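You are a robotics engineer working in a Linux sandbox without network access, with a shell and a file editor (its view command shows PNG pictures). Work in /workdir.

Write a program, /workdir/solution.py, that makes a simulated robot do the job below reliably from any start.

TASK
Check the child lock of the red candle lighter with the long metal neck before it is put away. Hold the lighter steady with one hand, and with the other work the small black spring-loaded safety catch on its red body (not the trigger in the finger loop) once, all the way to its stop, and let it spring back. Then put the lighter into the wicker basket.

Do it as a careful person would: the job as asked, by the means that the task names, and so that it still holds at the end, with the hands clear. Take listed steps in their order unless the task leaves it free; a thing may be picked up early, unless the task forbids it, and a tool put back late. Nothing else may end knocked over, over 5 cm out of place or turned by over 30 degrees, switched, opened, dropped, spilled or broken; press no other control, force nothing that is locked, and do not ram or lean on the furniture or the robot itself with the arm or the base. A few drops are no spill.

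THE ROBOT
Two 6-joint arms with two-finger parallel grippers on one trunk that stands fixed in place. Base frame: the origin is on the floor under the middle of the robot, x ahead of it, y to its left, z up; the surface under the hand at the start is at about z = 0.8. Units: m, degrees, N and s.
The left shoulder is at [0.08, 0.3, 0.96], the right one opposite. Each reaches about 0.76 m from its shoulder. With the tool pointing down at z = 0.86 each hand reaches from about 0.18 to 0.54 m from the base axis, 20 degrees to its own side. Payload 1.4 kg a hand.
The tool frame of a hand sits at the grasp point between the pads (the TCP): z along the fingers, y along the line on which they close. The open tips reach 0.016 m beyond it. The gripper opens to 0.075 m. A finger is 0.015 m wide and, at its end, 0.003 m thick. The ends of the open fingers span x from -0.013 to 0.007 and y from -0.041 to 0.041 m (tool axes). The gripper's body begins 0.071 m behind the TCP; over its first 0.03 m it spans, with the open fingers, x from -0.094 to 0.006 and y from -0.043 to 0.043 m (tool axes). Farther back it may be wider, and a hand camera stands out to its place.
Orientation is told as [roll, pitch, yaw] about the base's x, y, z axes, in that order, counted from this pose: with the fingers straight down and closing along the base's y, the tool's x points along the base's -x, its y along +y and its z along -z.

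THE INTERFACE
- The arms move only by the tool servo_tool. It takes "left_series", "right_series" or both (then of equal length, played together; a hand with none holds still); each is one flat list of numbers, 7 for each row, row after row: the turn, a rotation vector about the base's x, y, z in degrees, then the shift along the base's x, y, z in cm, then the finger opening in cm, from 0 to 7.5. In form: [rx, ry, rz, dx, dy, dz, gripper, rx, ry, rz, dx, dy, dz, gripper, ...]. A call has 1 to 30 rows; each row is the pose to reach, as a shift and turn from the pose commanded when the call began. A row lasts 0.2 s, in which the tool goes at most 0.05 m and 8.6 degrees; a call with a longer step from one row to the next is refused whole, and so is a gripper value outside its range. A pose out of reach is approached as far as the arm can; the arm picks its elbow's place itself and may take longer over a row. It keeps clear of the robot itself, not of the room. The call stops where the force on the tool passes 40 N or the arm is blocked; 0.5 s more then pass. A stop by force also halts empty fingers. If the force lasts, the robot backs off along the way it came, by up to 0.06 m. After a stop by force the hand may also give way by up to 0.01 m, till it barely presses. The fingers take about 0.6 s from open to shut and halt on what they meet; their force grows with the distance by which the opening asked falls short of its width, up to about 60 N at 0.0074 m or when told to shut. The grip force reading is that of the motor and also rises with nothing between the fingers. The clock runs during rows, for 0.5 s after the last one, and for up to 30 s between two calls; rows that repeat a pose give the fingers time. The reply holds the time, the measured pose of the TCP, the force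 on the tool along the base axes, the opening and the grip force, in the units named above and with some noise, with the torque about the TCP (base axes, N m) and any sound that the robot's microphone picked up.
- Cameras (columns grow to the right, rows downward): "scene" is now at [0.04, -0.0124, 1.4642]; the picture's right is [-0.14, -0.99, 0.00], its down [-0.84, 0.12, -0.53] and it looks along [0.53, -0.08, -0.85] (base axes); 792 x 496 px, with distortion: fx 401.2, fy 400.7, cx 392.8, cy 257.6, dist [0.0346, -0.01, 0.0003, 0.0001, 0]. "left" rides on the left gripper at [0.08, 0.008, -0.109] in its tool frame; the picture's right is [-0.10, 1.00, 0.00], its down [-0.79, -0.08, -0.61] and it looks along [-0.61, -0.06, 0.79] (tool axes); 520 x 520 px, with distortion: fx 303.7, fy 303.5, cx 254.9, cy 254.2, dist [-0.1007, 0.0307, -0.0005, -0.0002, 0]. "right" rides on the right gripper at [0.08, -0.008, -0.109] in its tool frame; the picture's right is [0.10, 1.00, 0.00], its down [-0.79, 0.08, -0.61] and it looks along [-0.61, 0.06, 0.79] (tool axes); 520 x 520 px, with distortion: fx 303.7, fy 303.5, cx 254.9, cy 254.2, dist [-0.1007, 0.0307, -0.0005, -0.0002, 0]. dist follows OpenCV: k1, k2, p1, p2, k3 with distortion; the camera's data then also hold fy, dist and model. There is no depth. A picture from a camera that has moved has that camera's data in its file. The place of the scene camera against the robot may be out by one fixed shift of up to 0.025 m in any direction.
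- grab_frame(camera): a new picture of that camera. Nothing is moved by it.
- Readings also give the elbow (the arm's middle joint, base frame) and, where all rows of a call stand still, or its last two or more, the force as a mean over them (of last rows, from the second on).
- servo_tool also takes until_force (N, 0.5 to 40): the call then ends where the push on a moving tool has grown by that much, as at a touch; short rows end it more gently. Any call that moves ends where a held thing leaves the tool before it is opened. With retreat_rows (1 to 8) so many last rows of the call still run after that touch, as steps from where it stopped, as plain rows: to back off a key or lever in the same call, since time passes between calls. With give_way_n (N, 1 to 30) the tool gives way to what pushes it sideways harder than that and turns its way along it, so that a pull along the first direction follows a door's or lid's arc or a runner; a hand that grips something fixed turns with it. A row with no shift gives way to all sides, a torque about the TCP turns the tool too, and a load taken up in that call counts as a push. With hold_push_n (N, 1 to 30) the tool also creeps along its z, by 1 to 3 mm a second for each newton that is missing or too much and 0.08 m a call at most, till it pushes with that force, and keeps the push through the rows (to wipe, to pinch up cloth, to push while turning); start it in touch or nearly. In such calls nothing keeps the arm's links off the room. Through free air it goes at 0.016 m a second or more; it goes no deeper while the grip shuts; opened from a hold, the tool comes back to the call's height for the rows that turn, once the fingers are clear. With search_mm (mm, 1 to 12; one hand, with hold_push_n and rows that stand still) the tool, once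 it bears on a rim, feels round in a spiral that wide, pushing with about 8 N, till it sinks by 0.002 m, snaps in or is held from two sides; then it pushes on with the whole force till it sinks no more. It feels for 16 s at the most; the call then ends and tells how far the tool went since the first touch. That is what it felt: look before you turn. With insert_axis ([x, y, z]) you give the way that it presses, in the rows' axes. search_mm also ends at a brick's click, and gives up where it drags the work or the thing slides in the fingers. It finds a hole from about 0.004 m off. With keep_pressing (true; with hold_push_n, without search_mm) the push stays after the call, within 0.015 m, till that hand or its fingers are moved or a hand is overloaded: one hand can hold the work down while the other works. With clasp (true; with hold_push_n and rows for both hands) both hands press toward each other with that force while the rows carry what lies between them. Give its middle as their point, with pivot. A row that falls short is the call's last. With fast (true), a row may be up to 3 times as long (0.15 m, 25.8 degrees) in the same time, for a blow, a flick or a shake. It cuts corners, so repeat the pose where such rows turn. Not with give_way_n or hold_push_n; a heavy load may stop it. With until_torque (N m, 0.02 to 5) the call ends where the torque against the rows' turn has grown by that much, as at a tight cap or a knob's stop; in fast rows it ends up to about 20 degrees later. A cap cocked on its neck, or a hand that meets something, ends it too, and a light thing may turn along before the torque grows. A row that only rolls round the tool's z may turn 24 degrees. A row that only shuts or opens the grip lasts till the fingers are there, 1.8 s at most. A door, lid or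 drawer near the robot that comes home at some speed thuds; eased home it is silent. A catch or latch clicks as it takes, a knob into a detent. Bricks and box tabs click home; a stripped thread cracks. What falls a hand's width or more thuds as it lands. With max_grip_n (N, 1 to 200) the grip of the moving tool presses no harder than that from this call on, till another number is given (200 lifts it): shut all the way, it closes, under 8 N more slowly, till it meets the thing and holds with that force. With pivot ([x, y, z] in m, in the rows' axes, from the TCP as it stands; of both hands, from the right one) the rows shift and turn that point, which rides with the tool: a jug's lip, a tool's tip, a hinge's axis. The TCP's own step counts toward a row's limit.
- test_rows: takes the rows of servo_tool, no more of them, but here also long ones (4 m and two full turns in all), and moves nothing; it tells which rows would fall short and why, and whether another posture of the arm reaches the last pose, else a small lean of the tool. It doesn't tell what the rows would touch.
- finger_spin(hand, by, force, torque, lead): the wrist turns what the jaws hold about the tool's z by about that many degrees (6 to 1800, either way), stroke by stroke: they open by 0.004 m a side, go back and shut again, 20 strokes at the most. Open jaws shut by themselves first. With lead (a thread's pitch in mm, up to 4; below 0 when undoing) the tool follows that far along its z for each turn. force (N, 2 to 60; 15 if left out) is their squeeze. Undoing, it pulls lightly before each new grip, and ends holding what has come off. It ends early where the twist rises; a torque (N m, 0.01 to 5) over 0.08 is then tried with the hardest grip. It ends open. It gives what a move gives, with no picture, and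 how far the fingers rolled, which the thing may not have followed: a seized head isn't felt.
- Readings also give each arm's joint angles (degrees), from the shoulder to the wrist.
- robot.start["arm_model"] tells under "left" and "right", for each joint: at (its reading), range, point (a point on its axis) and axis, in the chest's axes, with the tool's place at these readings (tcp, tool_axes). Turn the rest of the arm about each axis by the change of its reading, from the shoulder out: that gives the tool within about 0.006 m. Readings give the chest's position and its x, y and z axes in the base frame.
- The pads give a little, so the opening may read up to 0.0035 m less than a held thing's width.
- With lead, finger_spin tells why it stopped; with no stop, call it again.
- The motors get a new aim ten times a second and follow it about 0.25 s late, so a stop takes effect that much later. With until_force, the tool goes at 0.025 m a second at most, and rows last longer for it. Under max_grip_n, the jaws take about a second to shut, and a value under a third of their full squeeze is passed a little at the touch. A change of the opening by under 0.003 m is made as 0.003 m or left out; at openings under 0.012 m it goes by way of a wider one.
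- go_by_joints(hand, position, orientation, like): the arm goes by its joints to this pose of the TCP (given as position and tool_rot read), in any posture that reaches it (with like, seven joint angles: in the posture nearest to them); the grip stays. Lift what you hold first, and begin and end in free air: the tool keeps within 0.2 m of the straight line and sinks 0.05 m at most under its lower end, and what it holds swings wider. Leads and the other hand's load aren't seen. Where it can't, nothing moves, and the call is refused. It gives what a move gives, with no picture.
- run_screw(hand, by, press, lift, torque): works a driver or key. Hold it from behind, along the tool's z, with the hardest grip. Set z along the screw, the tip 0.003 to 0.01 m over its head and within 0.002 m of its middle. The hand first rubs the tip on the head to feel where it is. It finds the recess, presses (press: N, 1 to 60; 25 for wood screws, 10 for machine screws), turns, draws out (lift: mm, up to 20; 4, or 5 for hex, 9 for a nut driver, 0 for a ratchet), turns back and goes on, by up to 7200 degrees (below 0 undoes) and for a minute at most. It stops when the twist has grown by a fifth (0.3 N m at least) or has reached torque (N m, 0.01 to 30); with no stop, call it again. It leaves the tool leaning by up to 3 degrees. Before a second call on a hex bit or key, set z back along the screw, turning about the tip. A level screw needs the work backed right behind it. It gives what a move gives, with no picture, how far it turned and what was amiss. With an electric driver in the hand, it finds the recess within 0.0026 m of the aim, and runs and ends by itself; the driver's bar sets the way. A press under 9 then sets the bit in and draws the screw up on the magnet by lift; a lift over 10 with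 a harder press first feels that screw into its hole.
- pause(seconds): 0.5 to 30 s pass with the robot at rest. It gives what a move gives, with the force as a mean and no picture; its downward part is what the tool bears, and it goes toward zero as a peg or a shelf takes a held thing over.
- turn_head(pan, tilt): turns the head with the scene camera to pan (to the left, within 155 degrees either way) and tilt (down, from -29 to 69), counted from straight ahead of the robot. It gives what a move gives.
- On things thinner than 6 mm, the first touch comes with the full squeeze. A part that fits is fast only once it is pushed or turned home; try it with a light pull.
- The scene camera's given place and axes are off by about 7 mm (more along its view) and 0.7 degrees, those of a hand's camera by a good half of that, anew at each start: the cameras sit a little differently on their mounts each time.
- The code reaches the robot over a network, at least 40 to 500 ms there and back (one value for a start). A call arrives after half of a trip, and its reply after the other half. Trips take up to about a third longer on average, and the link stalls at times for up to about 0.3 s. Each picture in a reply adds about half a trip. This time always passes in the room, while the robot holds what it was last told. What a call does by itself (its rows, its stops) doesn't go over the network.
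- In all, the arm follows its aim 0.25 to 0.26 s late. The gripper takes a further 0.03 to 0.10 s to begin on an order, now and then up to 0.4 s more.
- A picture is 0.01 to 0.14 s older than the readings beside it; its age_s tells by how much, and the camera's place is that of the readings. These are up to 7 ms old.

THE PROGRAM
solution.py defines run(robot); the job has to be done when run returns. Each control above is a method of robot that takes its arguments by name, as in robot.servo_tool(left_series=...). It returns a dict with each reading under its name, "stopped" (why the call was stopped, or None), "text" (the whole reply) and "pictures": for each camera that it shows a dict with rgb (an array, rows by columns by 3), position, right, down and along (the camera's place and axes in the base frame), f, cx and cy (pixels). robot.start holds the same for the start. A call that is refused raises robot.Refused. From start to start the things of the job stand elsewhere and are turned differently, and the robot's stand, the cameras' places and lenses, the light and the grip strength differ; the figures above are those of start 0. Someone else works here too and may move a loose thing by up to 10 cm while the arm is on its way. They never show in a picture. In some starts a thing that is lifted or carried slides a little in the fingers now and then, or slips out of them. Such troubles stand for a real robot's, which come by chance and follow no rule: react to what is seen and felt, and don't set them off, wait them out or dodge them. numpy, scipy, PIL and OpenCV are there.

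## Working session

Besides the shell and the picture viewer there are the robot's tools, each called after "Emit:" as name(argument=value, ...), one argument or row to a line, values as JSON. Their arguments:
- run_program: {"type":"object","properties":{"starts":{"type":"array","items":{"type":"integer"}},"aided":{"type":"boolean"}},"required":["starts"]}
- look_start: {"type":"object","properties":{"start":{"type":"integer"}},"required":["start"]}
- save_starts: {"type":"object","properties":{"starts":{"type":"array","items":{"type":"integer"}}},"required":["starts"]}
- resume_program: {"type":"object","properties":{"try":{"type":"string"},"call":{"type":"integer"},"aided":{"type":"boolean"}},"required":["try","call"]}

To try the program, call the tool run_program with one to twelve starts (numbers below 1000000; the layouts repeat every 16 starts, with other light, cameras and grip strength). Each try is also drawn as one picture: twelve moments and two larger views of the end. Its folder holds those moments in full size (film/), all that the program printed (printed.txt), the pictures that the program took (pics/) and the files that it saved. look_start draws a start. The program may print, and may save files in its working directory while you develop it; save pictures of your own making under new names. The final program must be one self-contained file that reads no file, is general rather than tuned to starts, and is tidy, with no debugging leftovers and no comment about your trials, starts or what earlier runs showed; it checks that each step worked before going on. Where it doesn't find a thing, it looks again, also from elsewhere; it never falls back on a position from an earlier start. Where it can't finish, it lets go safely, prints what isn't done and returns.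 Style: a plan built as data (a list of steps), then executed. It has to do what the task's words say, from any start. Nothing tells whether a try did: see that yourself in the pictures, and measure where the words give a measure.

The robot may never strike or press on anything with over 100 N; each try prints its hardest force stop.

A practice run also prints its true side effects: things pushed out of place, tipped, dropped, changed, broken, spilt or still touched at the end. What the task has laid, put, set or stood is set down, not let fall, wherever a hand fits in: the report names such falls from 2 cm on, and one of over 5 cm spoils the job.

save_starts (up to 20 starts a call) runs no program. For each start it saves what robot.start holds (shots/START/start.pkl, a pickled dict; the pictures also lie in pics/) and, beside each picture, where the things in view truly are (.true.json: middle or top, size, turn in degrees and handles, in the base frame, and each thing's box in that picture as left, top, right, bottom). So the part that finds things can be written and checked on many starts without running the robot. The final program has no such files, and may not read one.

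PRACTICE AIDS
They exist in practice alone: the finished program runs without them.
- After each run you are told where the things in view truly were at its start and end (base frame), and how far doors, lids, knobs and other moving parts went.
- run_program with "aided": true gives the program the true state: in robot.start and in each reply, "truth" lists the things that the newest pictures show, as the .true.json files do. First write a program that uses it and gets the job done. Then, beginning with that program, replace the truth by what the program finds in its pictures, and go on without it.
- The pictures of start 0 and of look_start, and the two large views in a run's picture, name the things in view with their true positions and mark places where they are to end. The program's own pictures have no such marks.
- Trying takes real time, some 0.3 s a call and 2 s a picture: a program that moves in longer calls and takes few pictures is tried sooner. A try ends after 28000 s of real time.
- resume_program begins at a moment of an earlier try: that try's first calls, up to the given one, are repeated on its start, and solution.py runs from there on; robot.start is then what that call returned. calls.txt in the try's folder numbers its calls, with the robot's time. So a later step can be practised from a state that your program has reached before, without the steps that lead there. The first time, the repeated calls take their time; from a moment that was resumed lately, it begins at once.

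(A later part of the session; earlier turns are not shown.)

```bash
cd /workdir && cat src/10_head* src/15_dbg* src/20_vision*
```

```text
"""Check the child lock of the candle lighter, then lay the lighter in the wicker basket.

One hand holds the lighter on the table by its neck. The other sets one fingertip behind the safety catch
and one in front of the body and closes, which slides the catch to its stop; it then opens, and the catch
springs back. The lighter is taken by its neck, carried to the basket and set down on the basket's floor.
The scene camera finds the things; the hands' cameras steer the fingers and check each result.

Lengths are in metres and angles in radians, unless a name or a comment says otherwise.
"""
import collections
import functools
import itertools
from dataclasses import dataclass, replace
from typing import Callable

import cv2
import numpy as np
from scipy import ndimage
from scipy.optimize import least_squares
from scipy.spatial.distance import cdist
from scipy.spatial.transform import Rotation

HANDS = ("left", "right")
SIDE = {"left": 1, "right": -1}
UP = np.array([0.0, 0.0, 1.0])
TABLE_Z = 0.8
OPEN = 0.075
FINGERTIP = np.array([0.0058, 0.0, 0.0163])
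FINGERTIP_HALF_THICKNESS = 0.002
# Cross-sections of a finger: tool z, the least tool x, and the thickness.
FINGER_SECTIONS = ((0.016, -0.004, 0.003), (0.0, -0.02, 0.007), (-0.02, -0.045, 0.016), (-0.048, -0.09, 0.026))

# The lighter's frame: origin where the neck leaves the body, x along the neck, z up, the loop at -y.
BODY_HALF = np.array([0.0517, 0.0133, 0.0105])
BODY_ROUNDING = 0.007
LOOP = np.array([[-57.1, -13.0, 0], [-50.6, -32.8, 0], [-46.3, -37.2, 0],
                 [-10.6, -37.2, 0], [-6.3, -32.8, 0], [-2.2, -13.0, 0]]) / 1000
LOOP_RADIUS = 0.0022
MIDDLE = np.array([0.017, -0.0135, 0.0])
NECK_LENGTH = 0.137
NECK_RADIUS = 0.004
CATCH_CENTRE = np.array([-0.033, 0.0, 0.0123])
CATCH_HALF = np.array([0.006, 0.0051, 0.0021])
CATCH_ROUNDING = 0.0011
CATCH_TRAVEL = 0.012
# The ways in which it can lie, as its roll about the neck and the neck's height; the first has the catch on top.
RESTS = ((0.0, 0.0105), (np.radians(160), 0.015), (np.radians(180), 0.0144), (np.radians(-90), 0.0133))

# Half length and half width of the basket's outside at the rim and at the foot.
BASKET_RIM = np.array([0.178, 0.122])
BASKET_FOOT = np.array([0.163, 0.104])
BASKET_HEIGHT = 0.13
BASKET_ROUNDING = 0.027
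BASKET_WALL = 0.012
BASKET_FLOOR = 0.008


class Trouble(Exception):
    """A step did not have the result that the next one needs; `blame` counts against the grasp that was chosen."""
    blame = 0.5


class Blocked(Trouble):
    """A hand can't get to its work in the way that was chosen."""
    blame = 1


class Slipped(Trouble):
    """The fingers have lost the lighter."""
    blame = 0

    def __init__(self):
        super().__init__("the lighter has slipped out of the fingers")


# ---------------------------------------------------------------- geometry

def turn(rotation_vector):
    return Rotation.from_rotvec(rotation_vector).as_matrix()


def turn_between(start, end):
    return Rotation.from_matrix(end @ start.T).as_rotvec()


def wrap(angle, period=2 * np.pi):
    return (angle + period / 2) % period - period / 2


@dataclass(frozen=True)
class Pose:
    """A frame: its origin p and its axes, the columns of R."""
    p: np.ndarray
    R: np.ndarray

    @classmethod
    def level(cls, x, y, z, yaw):
        return cls(np.array([x, y, z], float), turn(UP * yaw))

    @property
    def yaw(self):
        return np.arctan2(self.R[1, 0], self.R[0, 0])

    def outer(self, points):
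        return np.asarray(points) @ self.R.T + self.p

    def inner(self, points):
        return (np.asarray(points) - self.p) @ self.R

    def __matmul__(self, other):
        return Pose(self.R @ other.p + self.p, self.R @ other.R)

    def inverse(self):
        return Pose(-self.p @ self.R, self.R.T)

    def shifted(self, shift):
        return Pose(self.p + shift, self.R)

    def turned(self, rotation_vector, pivot):
        axes = turn(rotation_vector)
        return Pose(pivot + axes @ (self.p - pivot), axes @ self.R)

    def toward(self, other, share):
        return Pose(self.p + share * (other.p - self.p), turn(share * turn_between(self.R, other.R)) @ self.R)


def box_distance(points, half, rounding):
    """Signed distance from points to a rounded box about the origin."""
    beyond = np.abs(points) - (half - rounding)
    return np.linalg.norm(np.maximum(beyond, 0), axis=-1) + np.minimum(beyond.max(-1), 0) - rounding


def red_parts_misses(origin, directions):
    """By how much rays in the lighter's frame pass outside its body and finger loop, or inside them."""
    from_middle = origin + [BODY_HALF[0], 0, 0]
    aim = -directions @ from_middle
    for reach in (0.056, 0.014, 0.0035):
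        depths = aim[:, None] + reach * np.linspace(-1, 1, 9)
        distances = box_distance(from_middle + depths[..., None] * directions[:, None], BODY_HALF, BODY_ROUNDING)
        aim = depths[np.arange(len(aim)), distances.argmin(1)]
    corners = np.cross(directions, (LOOP - origin)[:, None])
    bars = np.diff(corners, axis=0)
    share = np.clip(-(corners[:-1] * bars).sum(-1) / np.maximum((bars ** 2).sum(-1), 1e-12), 0, 1)
    to_loop = np.linalg.norm(corners[:-1] + share[..., None] * bars, axis=-1).min(0) - LOOP_RADIUS
    return np.minimum(distances.min(1), to_loop)


def lying_frame(lighter):
    """The frame with the lighter's origin and heading whose z is up, whichever side the lighter lies on."""
    return Pose.level(*lighter.p, lighter.yaw)


def at_rest(lighter, floor, rest):
    """The lighter with its place and heading kept, lying on a floor in one of the ways it can."""
    roll, height = rest
    return Pose(np.r_[lighter.p[:2], floor + height], turn(UP * lighter.yaw) @ turn([roll, 0, 0]))


def rest_of(lighter):
    """The way in which the lighter lies."""
    return min(RESTS, key=lambda rest: abs(wrap(rest[0] - np.arctan2(*lighter.R[2, 1:]))))


def basket_outside(points):
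    """How far points in the basket's frame lie outside its wall, at their own height."""
    share = np.clip(points[..., 2:] / BASKET_HEIGHT, 0, 1)
    return box_distance(points[..., :2], BASKET_FOOT + share * (BASKET_RIM - BASKET_FOOT), BASKET_ROUNDING)


DBG_LEVEL = 1  #D
def DBG(*a, level=1):  #D
    if level <= DBG_LEVEL: print('   ', *a)  #D
# ---------------------------------------------------------------- vision

class View:
    """A picture with the camera that took it."""

    def __init__(self, picture, correction=Pose(np.zeros(3), np.eye(3))):
        self.rgb = picture["rgb"].astype(np.float32)
        axes = np.column_stack([picture[name] for name in ("right", "down", "along")])
        self.pose = correction @ Pose(np.array(picture["position"]), Rotation.from_matrix(axes).as_matrix())
        self.matrix = np.array([[picture["f"], 0, picture["cx"]],
                                [0, picture.get("fy", picture["f"]), picture["cy"]], [0, 0, 1.0]])
        self.dist = np.array(picture.get("dist", np.zeros(5)), float)

    def project(self, points):
        """Pixels of points in the base frame; far outside the picture for those out of view."""
        local = self.pose.inner(points)
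        x, y = np.moveaxis(local[..., :2] / np.maximum(local[..., 2:], 1e-6), -1, 0)
        k1, k2, p1, p2, k3 = self.dist
        r2 = np.minimum(x * x + y * y, 3.0)
        gain = 1 + r2 * (k1 + r2 * (k2 + r2 * k3))
        bent = np.stack([x * gain + 2 * p1 * x * y + p2 * (r2 + 2 * x * x),
                         y * gain + p1 * (r2 + 2 * y * y) + 2 * p2 * x * y], -1)
        return np.where(r2[..., None] < 3.0, bent * np.diag(self.matrix)[:2] + self.matrix[:2, 2], -1e3)

    def rays(self, pixels):
        """Unit directions in the base frame through pixels."""
        flat = cv2.undistortPoints(np.array(pixels, float).reshape(-1, 1, 2), self.matrix, self.dist)[:, 0]
        directions = np.c_[flat, np.ones(len(flat))] @ self.pose.R.T
        return directions / np.linalg.norm(directions, axis=1, keepdims=True)

    def on_plane(self, pixels, height):
        directions = self.rays(pixels)
        return self.pose.p + directions * ((height - self.pose.p[2]) / directions[:, 2:])

    def balanced(self):
        """Red, green and blue, scaled so that the bright, nearly grey surfaces are white."""
        smooth = cv2.GaussianBlur(self.rgb, (0, 0), 0.7)
        colours = smooth[::4, ::4].reshape(-1, 3)
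        grey = colours[(np.ptp(colours, axis=1) < 0.3 * colours.max(1)) & (colours.max(1) < 250)]
        bright = grey[grey.sum(1) >= np.percentile(grey.sum(1), 75)] if len(grey) else colours
        return np.moveaxis(smooth / np.maximum(np.median(bright, axis=0), 1), -1, 0)


def sample(image, pixels):
    """Values of a one-channel image at pixels, 0 outside it."""
    return ndimage.map_coordinates(image, [pixels[..., 1], pixels[..., 0]], order=1)


def find_fingertip(view, expected):
    """The pixel at the very end of the dark finger that points up the picture near the expected one."""
    left, top = np.round(expected).astype(int) - 30
    patch = cv2.GaussianBlur(view.rgb.max(2), (0, 0), 0.8)[top:top + 70, left:left + 60]
    finger, ground = np.percentile(patch, [5, 75])
    dark = patch < (finger + ground) / 2
    labels, _ = ndimage.label(dark)
    bottom = labels[-1][labels[-1] > 0]
    if ground < 1.8 * finger or not len(bottom):
        return None
    shape = labels == np.bincount(bottom).argmax()
    first = np.argmax(shape.any(1))
    if not 6 < first < 54 or shape[first + 5].sum() > 18 or shape[first + 12].sum() > 28:
        return None
    cover = np.clip((ground - patch) / (ground - finger), 0, 1) * ndimage.binary_dilation(shape, iterations=2)
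    end = cover[first - 2:first + 5]
    column = (end.sum(0) @ np.arange(60)) / end.sum()
    rows_covered = end[:, int(round(column)) - 1:int(round(column)) + 2].mean(1).sum()
    return np.array([left + column, top + first + 4.5 - rows_covered])


def mount_error(view, tool, gap):
    """How far the hand camera sits from its given place, in tool axes, told from the open fingertips."""
    tips = tool.outer([FINGERTIP + [0, side * (gap / 2 + FINGERTIP_HALF_THICKNESS), 0] for side in (-1, 1)])
    seen = [find_fingertip(view, pixel) for pixel in view.project(tips)]
    if any(pixel is None for pixel in seen):
        return None
    fit = least_squares(lambda shift: (view.project(tips - tool.R @ shift) - seen).ravel(), np.zeros(3), x_scale=1e-3)
    return fit.x if np.abs(fit.fun).max() < 2.5 and np.linalg.norm(fit.x) < 0.015 else None


def finger_mask(view, tool, gap):
    """The pixels that a hand's own fingers may cover in its camera."""
    mask = np.zeros(view.rgb.shape[:2], np.uint8)
    for side, (near, far) in itertools.product((-1, 1), zip(FINGER_SECTIONS, FINGER_SECTIONS[1:])):
        corners = [[x, side * (gap / 2 + y), z] for z, back, thickness in (near, far)
                   for x in (0.0065, back) for y in (0, thickness)]
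        cv2.fillConvexPoly(mask, cv2.convexHull(np.round(view.project(tool.outer(corners))).astype(np.int32)), 1)
    rail = view.project(tool.outer([[-0.01, -0.04, -0.05], [-0.01, 0.04, -0.05]]))
    mask[int(rail[:, 1].min()):] = 1
    return ndimage.binary_dilation(mask, iterations=3)


class RedParts:
    """What a view shows of dark red things: their mask, and sub-pixel points on their outline."""

    def __init__(self, view, hidden=None):
        red, green, blue = view.balanced()
        self.view = view
        self.hidden = np.zeros(red.shape, bool) if hidden is None else hidden
        self.brightness = red
        self.strength = np.clip(red + blue - 2 * green, 0, None)
        bluish = blue > 0.95 * green - 0.015
        core = bluish & (red > 1.55 * green) & (red > 1.25 * blue) & (self.strength > 0.03 + 0.18 * red)
        fringe = bluish & (red > 1.18 * green) & (red > 1.08 * blue) & (self.strength > 0.015 + 0.15 * red)
        self.mask = ndimage.binary_propagation(ndimage.binary_opening(core, np.ones((2, 2))), mask=fringe)

    def outline(self, near):
        """Pixels where the red ends within the mask `near`, and the brightness just beyond each."""
        contours, _ = cv2.findContours((self.mask & near).astype(np.uint8), cv2.RETR_LIST, cv2.CHAIN_APPROX_NONE)
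        if not contours:
            return np.zeros((0, 2)), np.zeros(0)
        pixels = np.vstack(contours)[:, 0].astype(float)
        soft = cv2.GaussianBlur(self.mask.astype(np.float32), (0, 0), 1.2)
        outward = -np.stack([sample(slope, pixels) for slope in np.gradient(soft)[::-1]], -1)
        outward /= np.maximum(np.linalg.norm(outward, axis=1, keepdims=True), 1e-6)
        steps = np.arange(-3.5, 3.6, 0.5)
        across = pixels[:, None] + steps[:, None] * outward[:, None]
        profile = sample(self.strength, across)
        inside, outside = profile[:, :8].max(1), profile[:, -3:].mean(1)
        level = (inside + outside) / 2
        last = len(steps) - 1 - np.argmax(profile[:, ::-1] >= level[:, None], axis=1)
        rows, after = np.arange(len(pixels)), np.minimum(last + 1, len(steps) - 1)
        drop = np.maximum(profile[rows, last] - profile[rows, after], 1e-6)
        reach = steps[last] + 0.5 * np.clip((profile[rows, last] - level) / drop, 0, 1)
        free = sample((~self.hidden).astype(np.float32), across).min(1) > 0.99
        good = free & (outside < 0.45 * inside) & (last < after)
        beyond = sample(self.brightness, across[:, -1]) / np.maximum(sample(self.brightness, across[:, 3]), 1e-6)
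        return (pixels + reach[:, None] * outward)[good], beyond[good]


@functools.lru_cache(maxsize=None)
def lighter_template(yaw, roll, cell):
    """A weight for each cell of a map about the body's middle: for it on the red parts, against it beside them."""
    offsets = np.arange(-26, 27) * cell
    cells = np.stack(np.broadcast_arrays(offsets[:, None], offsets[None, :], -10.0), -1).reshape(-1, 3)
    axes = turn(UP * yaw) @ turn([roll, 0, 0])
    misses = red_parts_misses(UP @ axes * 10 - [BODY_HALF[0], 0, 0], cells @ axes / 10).reshape(53, 53)
    template = np.where(misses < 0.002, 1.0, np.where((misses > 0.006) & (misses < 0.016), -0.6, 0.0))
    return (template / (template > 0).sum()).astype(np.float32)


def rough_lighter_poses(red, floor, rests):
    """Poses, best first, at which the lighter's outline from above covers the red seen just over a floor."""
    cell = 0.003
    xs, ys = np.arange(0.10, 0.90, cell), np.arange(-0.50, 0.50, cell)
    grid = np.stack(np.broadcast_arrays(xs[:, None], ys[None, :], floor + BODY_HALF[2] + 0.002), -1)
    pixels = red.view.project(grid)
    open_view = sample((~red.hidden).astype(np.float32), pixels)
    evidence = (sample(red.mask.astype(np.float32), pixels) * 1.25 - 0.25) * open_view
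    found = []
    for rest, yaw in itertools.product(rests, np.radians(np.arange(0, 360, 6))):
        score = cv2.filter2D(evidence, -1, lighter_template(yaw, rest[0], cell))
        middle = Pose.level(*grid[np.unravel_index(score.argmax(), score.shape)], yaw)
        found.append((score.max(), at_rest(middle.shifted(middle.R[:, 0] * BODY_HALF[0]), floor, rest)))
    found.sort(key=lambda item: -item[0])
    poses = []
    for score, pose in found:
        unlike = all(abs(wrap(pose.yaw - other.yaw)) > 0.6 or pose.p[2] != other.p[2] for other in poses)
        if score > max(0.25, 0.5 * found[0][0]) and unlike:
            poses.append(pose)
    return poses[:2 * len(rests)]


@dataclass(frozen=True)
class Sighting:
    """The lighter as the view has it, the further turn that the camera truly has, and the pose that follows.

    `quality` is the share of the outline that fits; `support` also grows with the outline's length.
    """
    seen: Pose
    twist: np.ndarray
    pose: Pose
    quality: float
    support: float


def fit_lighter(red, guess, spreads, pivot):
    """Fits the outline of the red parts, allowing for a camera that is turned a little about the pivot.

    The spreads tell how far the guess's height, its yaw and the camera's turn may be off.
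    """
    view = red.view
    box = np.array(list(itertools.product((-0.125, 0.02), (-0.06, 0.035), (-0.02, 0.02))))
    near = np.zeros(red.mask.shape, np.uint8)
    cv2.fillConvexPoly(near, cv2.convexHull(np.round(view.project(guess.outer(box))).astype(np.int32)), 1)
    pixels, beyond = red.outline(near > 0)
    if len(pixels) < 40:
        return Sighting(guess, np.zeros(3), guess, 0.0, 0.0)
    every = max(1, len(pixels) // 220)
    directions, on_light = view.rays(pixels[::every]), beyond[::every] > 0.8
    pixel_size = np.linalg.norm(guess.p - view.pose.p) / view.matrix[0, 0]

    def poses_of(values):
        pose = Pose(guess.p + values[:3], turn(UP * values[3]) @ guess.R)
        return pose.turned(-values[4:], pivot), pose

    def misses(values):
        seen, _ = poses_of(values)
        return red_parts_misses(seen.inner(view.pose.p), directions @ seen.R) / pixel_size

    def residuals(values, tolerance):
        miss = misses(values) / tolerance
        priors = np.r_[values[2] / spreads[0], values[3] / spreads[1], values[4:] / spreads[2]]
        return np.r_[np.where(on_light, 0.5, 0.25) * miss / np.sqrt(1 + miss ** 2 / 2), priors]

    values = np.zeros(7)
    for tolerance in (6.0, 2.0, 0.7):
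        values = least_squares(residuals, values, args=(tolerance,), x_scale=[1e-3] * 3 + [1e-2] * 4,
                               max_nfev=12, ftol=1e-3).x
    close = np.abs(misses(values)) < 0.85 + 0.0003 / pixel_size
    quality = np.average(close, weights=np.where(on_light, 1.0, 0.2))
    seen, pose = poses_of(values)
    return Sighting(seen, values[4:], pose, quality, quality ** 2 * len(pixels))


def best_sighting(red, guesses, spreads, pivot):
    """The best of the fits that start from these guesses, or None if none is good."""
    sightings = [fit_lighter(red, guess, spreads, pivot) for guess in guesses]
    return max((one for one in sightings if one.quality > 0.6), key=lambda one: one.support, default=None)


def find_lighter(red, guesses):
    """The lighter's pose near one of these guesses in a view from afar, or None."""
    sighting = best_sighting(red, guesses, (0.001, 1.0, 0.001), red.view.pose.p)
    return sighting and sighting.pose


def red_share(red, lighter, along, across):
    """The share of red in what a view shows of a strip along the lighter; None if it shows too little."""
    strip = np.stack(np.broadcast_arrays(along[:, None], [-across, 0, across], 0.004), -1).reshape(-1, 3)
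    pixels = red.view.project(lighter.outer(strip))
    showing = pixels[sample((~red.hidden).astype(np.float32), pixels) > 0.99]
    return sample(red.mask.astype(np.float32), showing).mean() if len(showing) > 9 else None


def shows_neck_at(red, lighter, along):
    """Whether a view agrees with this pose: red along the body, and none at this place on the neck."""
    body = red_share(red, lighter, np.r_[-0.095:-0.045:0.004, -0.02:-0.006:0.002], 0.007)
    neck = red_share(red, lighter, along + np.r_[0:0.02:0.002], 0.003)
    DBG('shows', body, neck)  #D
    return (body is None or body > 0.25) and (neck is None or neck < 0.25)


def catch_travel(red, lighter):
    """How far the catch's front edge stands ahead of its place of rest, or None where it doesn't show."""
    rest, top = CATCH_CENTRE[0] + CATCH_HALF[0], CATCH_CENTRE[2] + CATCH_HALF[2] - CATCH_ROUNDING / 2
    along = np.arange(-0.009, rest - 0.005, -0.0002)
    points = np.stack(np.broadcast_arrays(along[:, None], np.linspace(-0.003, 0.003, 5), top), -1)
    profile = sample(red.strength, red.view.project(lighter.outer(points))).mean(1)
    level = profile[:20].max() / 2
    dark = np.nonzero((profile < level) & (np.arange(len(along)) > profile[:20].argmax()))[0]
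    return along[dark[0]] - rest if level > 0.04 and len(dark) else None
```

```bash
cd /workdir && cat src/22* src/23* src/30* src/40*
```

```text
def wicker_mask(view):
    """The pixels of the largest tan, woven patch in a view."""
    red, green, blue = view.balanced()
    tan = cv2.GaussianBlur((red - blue) / np.maximum(red + blue, 0.05), (0, 0), 1.0) > 0.2
    tan &= cv2.GaussianBlur(green - blue - 0.25 * (red - blue), (0, 0), 1.0) > 0
    labels, count = ndimage.label(ndimage.binary_opening(ndimage.binary_closing(tan, iterations=2), iterations=3))
    if not count:
        return np.zeros(tan.shape, bool)
    weave = np.abs(red - cv2.GaussianBlur(red, (0, 0), 3.0)) > 0.03
    return ndimage.binary_fill_holes(labels == 1 + np.argmax(ndimage.sum(weave, labels, range(1, count + 1))))


def hull_outline(mask):
    """Pixels of a mask's outline that lie on its convex hull, clear of the picture's border."""
    contours, _ = cv2.findContours(mask.astype(np.uint8), cv2.RETR_EXTERNAL, cv2.CHAIN_APPROX_NONE)
    if not contours:
        return np.zeros((0, 2))
    pixels = np.vstack(contours)[:, 0]
    hull = cv2.convexHull(pixels)
    free = ndimage.binary_erosion(np.ones_like(mask), iterations=6)
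    return np.array([pixel for pixel in pixels[::4].astype(float) if free[int(pixel[1]), int(pixel[0])]
                     and cv2.pointPolygonTest(hull, tuple(pixel), True) < 4]).reshape(-1, 2)


def basket_misses(basket, origin, directions):
    """By how much rays pass outside the basket's silhouette, or inside it."""
    origin, directions = basket.inner(origin), directions @ basket.R
    heights = np.linspace(0.004, BASKET_HEIGHT - BASKET_WALL / 2, 12)
    depths = (heights - origin[2]) / np.minimum(directions[:, 2:], -1e-3)
    return basket_outside(origin + depths[..., None] * directions[:, None]).min(1) * np.abs(directions[:, 2])


def basket_agreement(basket, origin, directions):
    return np.mean(np.abs(basket_misses(basket, origin, directions)) < 0.005)


def fit_basket(view, pixels, guess, spreads):
    """Fits the silhouette to outline pixels, from a guess whose x, y, z and yaw are off by about `spreads`."""
    directions = view.rays(pixels)

    def unpack(values):
        return Pose(guess.p + values[:3], turn(UP * values[3]) @ guess.R)

    def residuals(values, tolerance):
        miss = basket_misses(unpack(values), view.pose.p, directions) / tolerance
        return np.r_[0.5 * miss / np.sqrt(1 + miss ** 2 / 2), values / spreads]

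    values = np.zeros(4)
    for tolerance in (0.03, 0.008, 0.003):
        values = least_squares(residuals, values, args=(tolerance,), x_scale=[1e-3] * 3 + [1e-2], max_nfev=15).x
    return unpack(values), basket_agreement(unpack(values), view.pose.p, directions)


def find_basket(view):
    """The pose of the middle of the basket's foot in a view that shows most of it, or None."""
    mask = wicker_mask(view)
    pixels = hull_outline(mask)
    if len(pixels) < 50:
        return None
    x, y = view.on_plane([np.argwhere(mask).mean(0)[::-1]], TABLE_Z + BASKET_HEIGHT / 2)[0, :2]
    fits = [fit_basket(view, pixels, Pose.level(x, y, TABLE_Z, yaw), [0.1, 0.1, 0.015, 1.0])
            for yaw in np.radians([0, 45, 90, 135])]
    basket, quality = max(fits, key=lambda fit: fit[1])
    return basket if quality > 0.7 else None


def follow_basket(view, basket, spheres):
    """The basket's pose in a view in which these spheres may hide part of it: as before, unless it has moved."""
    pixels = hull_outline(wicker_mask(view))
    if len(pixels):
        toward = spheres[:, :3] - view.pose.p
        beside = np.linalg.norm(np.cross(view.rays(pixels)[:, None], toward), axis=-1) - spheres[:, 3]
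        pixels = pixels[beside.min(1) > 0.012]
    if len(pixels) < 25:
        return basket
    guesses = [basket] + [basket.shifted(basket.R[:, 0] * along) for along in (-0.06, 0.06)]
    moved, quality = max((fit_basket(view, pixels, guess, [0.1, 0.1, 0.001, 0.1]) for guess in guesses),
                         key=lambda fit: fit[1])
    before = basket_agreement(basket, view.pose.p, view.rays(pixels))
    DBG('basket', len(pixels), 'agrees %.2f refit %.2f' % (before, quality), (moved.p - basket.p) * 1000)  #D
    return moved if quality > max(0.7, before + 0.15) else basket


def in_basket(basket, lighter):
    """Whether the lighter's body lies within the basket's walls."""
    return bool(np.all(basket_outside(basket.inner(lighter.outer([[-0.08, 0, 0], [-0.02, 0, 0]]))) < 0))


def find_table_edge(view, place, height):
    """The x at which the light table top ends between a place on it and the robot."""
    xs = np.arange(place[0], place[0] - 0.25, -0.002)
    grid = np.stack(np.broadcast_arrays(xs[:, None], place[1] + np.linspace(-0.26, 0.26, 53), height), -1)
    brightness = np.log(np.maximum(sample(view.rgb.mean(2), view.project(grid)), 1))
    drop = np.median(brightness[:-5] - brightness[5:], axis=1)
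    sharp = np.nonzero(drop > 0.2)[0]
    return xs[sharp[0] + 3] if len(sharp) else xs[-1]


# ---------------------------------------------------------------- the arms and the room they need

TRUNK_RADIUS = 0.12
BASE_FRONT, BASE_TOP = 0.16, 0.865
SHOULDER = np.array([0.06, 0.3, 0.96])
SHOULDER_OFFSET, UPPER_ARM, FOREARM, WRIST_LINK = 0.02, 0.264, 0.2522, 0.074
ELBOW_OFFSET = np.radians(13.76)
WRIST_IN_TOOL = np.array([-0.044, 0.0, -0.1663])
JOINT_RANGES = np.radians([[-148, 173], [-88, 118], [-90, 175], [-88, 88], [2, 178], [-118, 118]])


def swung(direction, toward, angle):
    """A direction turned by an angle toward another that is square to it."""
    return np.cos(angle)[..., None] * direction + np.sin(angle)[..., None] * toward


def arm_plane(swing):
    """The outward direction and the normal of the upright plane in which an arm bends."""
    ahead, left, _ = np.eye(3)
    return swung(ahead, left, swing), swung(left, -ahead, swing)


def joint_angles(hand, tool):
    """The six joint angles for a tool pose; for one that is too far away, the elbow is bent backward."""
    side = SIDE[hand]
    wrist = tool.outer(WRIST_IN_TOOL) - SHOULDER * [1, side, 1]
    swing = np.arctan2(wrist[1], wrist[0])
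    outward, normal = arm_plane(swing)
    fingers = tool.R[:, 2]
    pitch = np.arctan2(fingers @ outward, fingers[2]) % (2 * np.pi)
    out, up = wrist @ outward - SHOULDER_OFFSET - WRIST_LINK * np.sin(pitch), wrist[2] - WRIST_LINK * np.cos(pitch)
    cosine = (out ** 2 + up ** 2 - UPPER_ARM ** 2 - FOREARM ** 2) / (2 * UPPER_ARM * FOREARM)
    bend = np.arccos(cosine) if cosine < 1 else -np.arccosh(cosine)
    lift = np.arctan2(out, up) - np.arctan2(FOREARM * np.sin(bend), UPPER_ARM + FOREARM * np.cos(bend))
    elbow = bend + ELBOW_OFFSET
    unrolled = swung(outward, -UP, pitch)
    roll = np.arctan2(-tool.R[:, 1] @ unrolled, tool.R[:, 0] @ unrolled)
    return np.array([-side * swing, lift, elbow, pitch - lift - elbow,
                     np.pi / 2 + side * np.arcsin(np.clip(fingers @ normal, -1, 1)), -side * roll])


def reach_slack(angles):
    """About how far the tool may move before the arm is stretched or a joint is at its end."""
    bend = angles[..., 2] - ELBOW_OFFSET
    to_limit = np.minimum(angles - JOINT_RANGES[:, 0], JOINT_RANGES[:, 1] - angles).min(-1)
    return np.minimum(0.15 * to_limit, 0.095 * bend * np.abs(bend))


def arm_posture(hand, angles):
    """For rows of joint angles: tool poses, places of shoulder, elbow, forearm's end and wrist, and hinge axes."""
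    side = SIDE[hand]
    swing, lift, elbow, nod, aside, roll = angles.T
    outward, normal = arm_plane(-side * swing)
    pitch, aside = lift + elbow + nod, side * (aside - np.pi / 2)
    links = [swung(UP, outward, angle) for angle in (lift, lift + elbow - ELBOW_OFFSET, pitch)]
    joints = np.cumsum([SHOULDER * [1, side, 1] + SHOULDER_OFFSET * outward,
                        UPPER_ARM * links[0], FOREARM * links[1], WRIST_LINK * links[2]], axis=0)
    hinge, across = swung(outward, -UP, pitch), swung(normal, -links[2], aside)
    axes = np.stack([swung(hinge, across, -side * roll), swung(across, -hinge, -side * roll),
                     swung(links[2], normal, aside)], -1)
    return Pose(joints[3] - axes @ WRIST_IN_TOOL, axes), joints, hinge


def as_spheres(centres, radii):
    """Spheres as rows of x, y, z and radius."""
    return np.concatenate([centres, np.broadcast_to(radii, centres[..., :1].shape)], -1)


def chain(start, end, radius, count):
    return as_spheres(np.linspace(start, end, count, axis=-2), radius)


def placed(spheres, pose):
    return as_spheres(spheres[:, :3] @ np.swapaxes(pose.R, -1, -2) + pose.p[..., None, :], spheres[:, 3:])


@functools.lru_cache
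def gripper_spheres(hand, gap):
    """Spheres in the tool frame that cover the fingers, their rail, the motor and the camera."""
    parts = [chain([-0.044, 0, -0.105], WRIST_IN_TOOL, 0.03, 4),
             chain([0.0, 0, -0.1], [0.08, 0.008 * SIDE[hand], -0.112], 0.012, 5),
             chain([0.08, 0.008 * SIDE[hand], -0.112], [0.086, 0.008 * SIDE[hand], -0.122], 0.018, 2)]
    for side in (-1, 1):
        for z, back, thickness in FINGER_SECTIONS:
            y = side * min(gap / 2 + thickness / 2, 0.04)
            parts.append(chain([0.006 - thickness / 2, y, z - thickness / 2],
                               [back + thickness / 2, y, z - thickness / 2], thickness / 2, 4))
        parts += [chain([-0.005, side * 0.031, z], [-0.082, side * 0.031, z], 0.014, 5) for z in (-0.063, -0.089)]
        parts += [chain([x, side * 0.039, -0.052], [x, side * 0.039, -0.098], 0.005, 4) for x in (0.002, -0.09)]
    return np.vstack(parts)


LIGHTER_SPHERES = np.vstack([chain([-0.092, 0, 0], [-0.011, 0, 0], 0.0135, 6),
                             chain([-0.047, -0.034, 0], [-0.01, -0.034, 0], 0.004, 3),
                             chain([0.0, 0, 0], [NECK_LENGTH, 0, 0], NECK_RADIUS, 9)])


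def corner_distance(*beyond):
    """Signed distance to a square corner from points that lie this far beyond its two faces."""
    return np.hypot(*np.maximum(beyond, 0)) + np.minimum(np.maximum(*beyond), 0)


def basket_clearance(basket, spheres, side=0):
    """The least distance from spheres to the basket's wall; they belong outside it for side 1, inside for -1."""
    points = basket.inner(spheres[..., :3])
    aside, above = basket_outside(points) + BASKET_WALL / 2, points[..., 2] - (BASKET_HEIGHT - BASKET_WALL / 2)
    distances = corner_distance(side * aside if side else np.abs(aside), above)
    return np.min(distances - BASKET_WALL / 2 - spheres[..., 3], axis=-1)


def body_clearance(spheres, shift):
    """The least distance from spheres to the robot's trunk and base, which stand off their place by `shift`."""
    x, y, z = np.moveaxis(spheres[..., :3] - shift, -1, 0)
    distances = np.minimum(np.hypot(x, y) - TRUNK_RADIUS, corner_distance(x - BASE_FRONT, z - BASE_TOP))
    return np.min(distances - spheres[..., 3], axis=-1)


def table_clearance(spheres):
    return np.min(spheres[..., 2] - spheres[..., 3], axis=-1) - TABLE_Z


def mutual_clearance(some, others):
    rows = some.reshape(-1, 4)
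    distances = (cdist(rows[:, :3], others[:, :3]) - others[:, 3]).min(1) - rows[:, 3]
    return distances.reshape(some.shape[:-1]).min(-1)


# ---------------------------------------------------------------- grasps and ways

FINGERTIPS_MIDDLE = np.array([0.002, 0.0, 0.016])
NECK_OPENING = 0.04
RELEASE_OPENING = 0.028
PINCH_OPENING = 0.054
HOVER = 0.06
# The steadying hand takes the neck near its tip and leans away, which leaves the other one room at the catch.
HOLD_PLACE, HOLD_PITCH = 0.122, np.radians(35)
SETBACK_COST = 25
# Points of the lighter that belong over the table: the body's end, its middle of weight and the neck's held part.
SUPPORTED = np.array([[-0.095, 0, 0], [-0.03, 0, 0], [HOLD_PLACE, 0, 0]])
# For each facing, rows of a pitch and the stretch of the neck that may be taken at it: nearer to the body the
# fingers would meet it, and farther from it the camera wouldn't see it.
NECK_STRETCHES = {1: ((-0.15, 0.046, 0.048), (0.0, 0.038, 0.06), (0.3, 0.032, 0.11), (0.65, 0.032, 0.11)),
                  -1: ((-0.65, 0.034, 0.045), (0.0, 0.019, 0.045), (0.65, 0.019, 0.045))}


def fingertips_at(point, axes):
    return Pose(np.array(point) - axes @ FINGERTIPS_MIDDLE, axes)


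def raised(grasp, height):
    """A grasp drawn back to a height above it, across the lighter as far as its fingers lean that way."""
    return grasp.shifted(height * np.array([0, grasp.R[1, 2] / grasp.R[2, 2], 1]))


def neck_grasp(along, facing, pitch, roll):
    """Fingers astride the neck with their tips on the table, in the frame of the lighter as it lies.

    The camera is on the side of the neck's tip for facing 1, on the side of the body for -1.
    """
    axes = turn([roll, 0, 0]) @ turn([0, pitch, 0]) @ np.diag([facing, -facing, -1.0])
    return raised(fingertips_at([along, 0, 0], axes), -BODY_HALF[2])


def free_neck_grasp(facing, values):
    """A grasp from which the camera sees the body: upright and near the neck's root where the values are small."""
    pitches, *ends = np.transpose(NECK_STRETCHES[facing])
    pitch = np.clip(values[1], pitches[0], pitches[-1])
    along = np.interp(values[0], [0, 1], [np.interp(pitch, pitches, end) for end in ends])
    return neck_grasp(along, facing, pitch, np.clip(values[2], -0.65, 0.65))


def grasp_slacks(room, lighter, grasp, gap=NECK_OPENING):
    """The distances left on the way down into a grasp."""
    return room.slacks([lying_frame(lighter) @ raised(grasp, height) for height in (0, HOVER / 2, HOVER)], gap)


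GRASP_SPREADS = [0.4, 0.12, 0.08]
GRASP_STARTS = [np.array(start) for start in itertools.product((0.0, 0.7), (0.0, -0.4, 0.4), (0.0, -0.5, 0.5))]


def catch_grasp(facing):
    """One fingertip on the body behind the catch, the other just over the neck in front of the body."""
    axes = turn([0, np.radians(8.5), 0]) @ np.array([[0, facing, 0], [facing, 0, 0], [0, 0, -1.0]])
    return fingertips_at([-0.02, 0, 0.009], axes)


def optimise(slacks, spreads, wanted, starts=None):
    """Values, small against their spreads, that bring all slacks up to the wanted ones: cost, values, slacks."""
    def residuals(values):
        return np.r_[np.maximum(wanted - slacks(values), 0).ravel() / 0.005, values / spreads]

    start = min(starts or [np.zeros(len(spreads))], key=lambda values: np.linalg.norm(residuals(values)))
    fit = least_squares(residuals, start, x_scale=spreads, max_nfev=30, ftol=3e-3)
    return fit.cost, fit.x, slacks(fit.x)


@dataclass(frozen=True)
class Room:
    """What a hand has to keep clear of: its joints' ends, the robot, the table, the basket and the other arm.

    `twist` and `shift` lead from the tool's pose as it is read to its true one.
    """
    hand: str
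    twist: np.ndarray
    shift: np.ndarray
    basket: Pose
    table_edge: float
    other_arm: np.ndarray = None

    def joints(self, tool):
        return joint_angles(self.hand, tool.turned(-self.twist, tool.p).shifted(-self.shift))

    def posture(self, angles, gap):
        """The tool's true poses at these joint angles, and spheres that cover the arm with its gripper."""
        tool, joints, hinge = arm_posture(self.hand, angles)
        tool = Pose(tool.p + self.shift, turn(self.twist) @ tool.R)
        shoulder, elbow, forearm, wrist = joints - joints[3] + tool.p + tool.R @ WRIST_IN_TOOL
        return tool, np.concatenate([placed(gripper_spheres(self.hand, round(gap, 3)), tool),
                                     chain(shoulder, elbow, 0.05, 6), chain(elbow, forearm, 0.047, 8),
                                     chain(wrist, wrist - 0.055 * hinge, 0.036, 3)], -2)

    def spheres(self, tool, gap):
        return self.posture(self.joints(tool), gap)[1]

    def slacks(self, tools, gap, load=None):
        """The distances left at tool poses, the reach first; `load` is the held lighter's pose in the tool's frame."""
        angles = np.array([self.joints(tool) for tool in tools])
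        tools, spheres = self.posture(angles, gap)
        slacks = [np.minimum(reach_slack(angles), body_clearance(spheres, self.shift)),
                  basket_clearance(self.basket, spheres)]
        if load is not None:
            slacks.append(basket_clearance(self.basket, placed(LIGHTER_SPHERES, tools @ load), -1) + 0.005)
        if self.other_arm is not None:
            slacks.append(mutual_clearance(spheres, self.other_arm))
        return np.column_stack(slacks)

    def passing_slacks(self, angles, gap, load):
        """The distances left on a way through the air, each with the one wanted and the least that will do.

        A load is to stay low while it is near the table's edge.
        """
        tools, spheres = self.posture(angles, gap)
        slacks = [(reach_slack(angles), 0.025, 0.006),
                  (body_clearance(spheres, self.shift), 0.025, 0.006),
                  (table_clearance(spheres), 0.05, 0.025),
                  (basket_clearance(self.basket, spheres, 1), 0.04, 0.015),
                  (mutual_clearance(spheres, self.other_arm), 0.05, 0.015)]
        if load is not None:
            held = placed(LIGHTER_SPHERES, tools @ load)
            x, _, z = held[:, 3, :3].T
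            slacks += [(table_clearance(held), 0.035, 0.015),
                       (basket_clearance(self.basket, held, 1), 0.035, 0.012),
                       ((x - self.table_edge - 0.5 * (z - TABLE_Z)) / 3, 0.017, -np.inf)]
        return [np.transpose(column) for column in zip(*slacks)]


def with_room(room, pose, gap):
    """A pose in the air, shifted sideways as far as it takes to leave the hand room on all sides."""
    _, shift, _ = optimise(lambda shift: room.slacks([pose.shifted([*shift, 0])], gap), [0.01, 0.01], 0.04)
    DBG('with room', shift * 1000, _ * 1000)  #D
    return pose.shifted([*shift, 0])


def strides_between(start, end):
    """The length of a move, counted in rows of an easy pace."""
    return max(np.linalg.norm(end.p - start.p) / 0.03, np.linalg.norm(turn_between(start.R, end.R)) / np.radians(6))


def line(start, end, count=1):
    """At least `count` poses on the straight way from start to end."""
    count = max(count, int(np.ceil(strides_between(start, end))))
    return [start.toward(end, step / count) for step in range(1, count + 1)]


def paced(poses):
    """Poses, a stride apart at most, on the way through these."""
    marks = np.cumsum([0] + [strides_between(*pair) + 1e-9 for pair in zip(poses, poses[1:])])
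    places = np.interp(np.linspace(0, marks[-1], int(marks[-1]) + 2)[1:-1], marks, np.arange(len(poses)))
    return [poses[int(place)].toward(poses[int(place) + 1], place % 1) for place in places] + poses[-1:]


def find_way(room, start, end, gap, load=None):
    """Tool poses from start to end: an even turn of the joints, with as much of a detour as is needed."""
    shares, orders = np.linspace(0, 1, 25), np.arange(1, 5)
    first, last = room.joints(start), room.joints(end)
    even, waves = first + np.outer(shares, last - first), np.sin(np.pi * np.outer(shares, orders))

    def angles_of(values):
        return even + waves @ values.reshape(-1, 6)

    def slacks(values):
        return room.passing_slacks(angles_of(values), gap, load)[0]

    at_ends, wanted, least = room.passing_slacks(even[[0, -1]], gap, load)
    growth = 0.01 * strides_between(start, end) * shares[:, None]
    wanted = np.minimum(wanted, np.minimum(at_ends[0] + growth, at_ends[1] + growth[::-1]))
    least = np.minimum(least, wanted - 0.008)
    middle = room.posture(even[len(even) // 2], gap)[0]
    for rise, back in ((0.0, 0.0), (0.1, 0.04), (0.2, 0.1)):
        detour = np.r_[room.joints(middle.shifted([-back, 0, rise])) - room.joints(middle), np.zeros(18)]
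        _, values, left = optimise(slacks, np.repeat(0.3 / orders, 6), wanted, [detour])
        DBG('way', room.hand, 'cost %.1f' % _, 'slack', left.min(0) * 1000, 'short', (left - wanted).min(0) * 1000, level=1 + (_ < 10))  #D
        if np.all(left > least):
            tools = room.posture(angles_of(values)[1:-1], gap)[0]
            return paced([start, *map(Pose, tools.p, tools.R), end])
    raise Blocked(f"the {room.hand} arm has no free way")


@dataclass(frozen=True)
class Take:
    """A hand with its grasp, under the name of the choice that led to it."""
    choice: tuple
    hand: str
    grasp: Pose


@dataclass(frozen=True)
class Check:
    """Who holds the lighter and who works the catch, where the lighter lies for it, and the room that is left."""
    hold: Take
    pinch: Take
    lighter: Pose
    slack: float


CHECK_SLACK = 0.035
CHECK_SPREADS = [0.05, 0.03, 0.03, 0.3]
CHECK_STARTS = [np.array([0, x, y, yaw]) for x in (0, -0.05) for y in (0, -0.06, 0.06)
                for yaw in (0, -0.55, 0.55, -1.1, 1.1)]


def plan_check(rooms, lighter, setbacks, may_move):
    """The best way for two hands to get at the lighter, where it lies or, if it may be moved, nearby."""
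    def off_basket(pose):
        return basket_clearance(rooms["left"].basket, placed(LIGHTER_SPHERES, pose), 1)

    plans, kept_off = [], min(off_basket(lighter), 0.025)
    spreads, starts = (CHECK_SPREADS, CHECK_STARTS) if may_move else (CHECK_SPREADS[:1], None)
    for (holder, worker), facing in itertools.product(itertools.permutations(HANDS), (1, -1)):
        choice = "check", holder, facing

        def arrange(values):
            x, y, yaw = values[1:] if may_move else np.zeros(3)
            return Check(Take(choice, holder, neck_grasp(HOLD_PLACE, 1, HOLD_PITCH, values[0])),
                         Take(choice, worker, catch_grasp(facing)),
                         lighter.turned(UP * yaw, lighter.p).shifted([x, y, 0]), 0)

        def slacks(values):
            check = arrange(values)
            hold, pinch = check.lighter @ check.hold.grasp, check.lighter @ check.pinch.grasp
            beside = replace(rooms[worker], other_arm=rooms[holder].spheres(hold, 0.0))
            down, over = beside.slacks([pinch, pinch.shifted(HOVER / 2 * UP)], PINCH_OPENING)
            passing = np.array([off_basket(lighter.toward(check.lighter, share)) for share in (0.5, 1.0)])
            return np.r_[rooms[holder].slacks([hold], NECK_OPENING)[0], down, over[0] + 0.015,
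                         check.lighter.outer(SUPPORTED)[:, 0] - beside.table_edge + [0.02, -0.01, 0.015],
                         CHECK_SLACK + 4 * (passing - kept_off)]

        cost, values, left = optimise(slacks, spreads, CHECK_SLACK, starts)
        plans.append((cost + SETBACK_COST * int(setbacks[choice]), replace(arrange(values), slack=left.min())))
    return min(plans, key=lambda plan: plan[0])[1]


def plan_shift(rooms, lighter, goal, setbacks):
    """A hand, and its grasp of the neck, that can slide the lighter to the goal."""
    plans = []
    for hand, facing in itertools.product(HANDS, (1, -1)):
        def slacks(values):
            grasp = free_neck_grasp(facing, values)
            return np.array([grasp_slacks(rooms[hand], pose, grasp) for pose in (lighter, goal)])

        cost, values, left = optimise(slacks, GRASP_SPREADS, 0.03, GRASP_STARTS)
        take = Take(("shift", hand, facing), hand, free_neck_grasp(facing, values))
        if left.min() > 0.003:
            plans.append((cost + SETBACK_COST * int(setbacks[take.choice]), take))
    if not plans:
        raise Trouble("no hand can get at the lighter's neck")
    return min(plans, key=lambda plan: plan[0])[1]


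def delivery_poses(basket, load, resting, values):
    """The tool's pose above the basket and the one at which the held lighter meets the basket's floor.

    `resting` is the turn in the basket's frame at which the lighter would lie flat along the basket. It may be
    rolled, and dipped a little so that the body's end meets the floor first.
    """
    along, across, yaw, roll, steepness, dip = values
    axes = turn(UP * yaw) @ turn([0, -np.clip(dip, 0, 0.22) * resting[0, 0], 0]) @ turn([roll, 0, 0]) @ resting
    lowest = np.min(LIGHTER_SPHERES[:, :3] @ axes[2] - LIGHTER_SPHERES[:, 3])
    down = basket @ Pose(np.array([along, across, BASKET_FLOOR - lowest]), axes) @ load.inverse()
    way_up = (0.3 + steepness) * UP - (0.7 - steepness) * down.R[:, 2]
    return down.shifted(way_up / way_up[2] * (BASKET_HEIGHT + 0.025)), down


def delivery_slacks(room, load, resting, values):
    """The distances left on the way down into the basket; the reach counts for more than the others.

    The last one shrinks with the height by which the lighter's middle settles when it is let go.
    """
    above, down = delivery_poses(room.basket, load, resting, values)
    tools = [down.shifted(share * (above.p - down.p)) for share in (0.0, 0.3, 0.5, 0.7, 1.0)]
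    settling = (down @ load).outer(MIDDLE)[2] - TABLE_Z - BASKET_FLOOR - BODY_HALF[2]
    return np.r_[(room.slacks(tools, RELEASE_OPENING, load) * [1.7, 1, 1]).ravel(), 0.06 - 2.5 * settling]


DELIVERY_SPREADS = [0.05, 0.03, 0.3, 0.25, 0.3, 0.05]
DELIVERY_STARTS = [np.array([along, 0.05 * roll, 0, roll, 0.2, 0.2 * abs(roll)])
                   for along in (-0.02, 0.02) for roll in (-0.75, -0.5, -0.25, 0, 0.25, 0.5, 0.75)]


def plan_carry(rooms, lighter, setbacks):
    """The hand and its grasp, and the lighter's turn in the basket, that leave the most room; None if none do."""
    frame, plans = lying_frame(lighter), []
    for hand, facing in itertools.product(HANDS, (1, -1)):
        def pick_slacks(values):
            return grasp_slacks(rooms[hand], lighter, free_neck_grasp(facing, values)).ravel()

        _, pick, left = optimise(pick_slacks, GRASP_SPREADS, 0.03, GRASP_STARTS)
        for heading in (0, np.pi) if left.min() > 0.003 else ():
            resting = turn(UP * heading) @ frame.R.T @ lighter.R

            def slacks(values):
                load = (frame @ free_neck_grasp(facing, values)).inverse() @ lighter
                return np.r_[pick_slacks(values), delivery_slacks(rooms[hand], load, resting, values[3:])]

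            starts = [np.r_[pick, start] for start in DELIVERY_STARTS]
            cost, values, left = optimise(slacks, GRASP_SPREADS + DELIVERY_SPREADS, 0.03, starts)
            swing = wrap(rooms[hand].basket.yaw + heading - lighter.yaw)
            take = Take(("carry", hand, facing, round(swing / np.pi)), hand, free_neck_grasp(facing, values))
            DBG('carry', hand, facing, 'swing %.0f' % np.degrees(swing), 'cost %.1f slack %.0f' % (cost, left.min() * 1000), np.round(values, 3), level=2)  #D
            if left.min() > 0:
                cost += 1.5 * swing ** 2 + 2 * (facing > 0) + SETBACK_COST * int(setbacks[take.choice])
                plans.append((cost, (take, resting)))
    return min(plans, key=lambda plan: plan[0])[1] if plans else None


def plan_delivery(room, load, resting):
    """The tool's poses above the basket and on its floor for the lighter as it now sits in the fingers."""
    slacks = functools.partial(delivery_slacks, room, load, resting)
    _, values, left = optimise(slacks, DELIVERY_SPREADS, 0.03, DELIVERY_STARTS)
    DBG('delivery slack %.0f' % (left.min() * 1000), np.round(values, 3))  #D
    if left.min() < -0.005:
        raise Blocked("the hand doesn't reach the basket's floor")
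    return delivery_poses(room.basket, load, resting, values)
```

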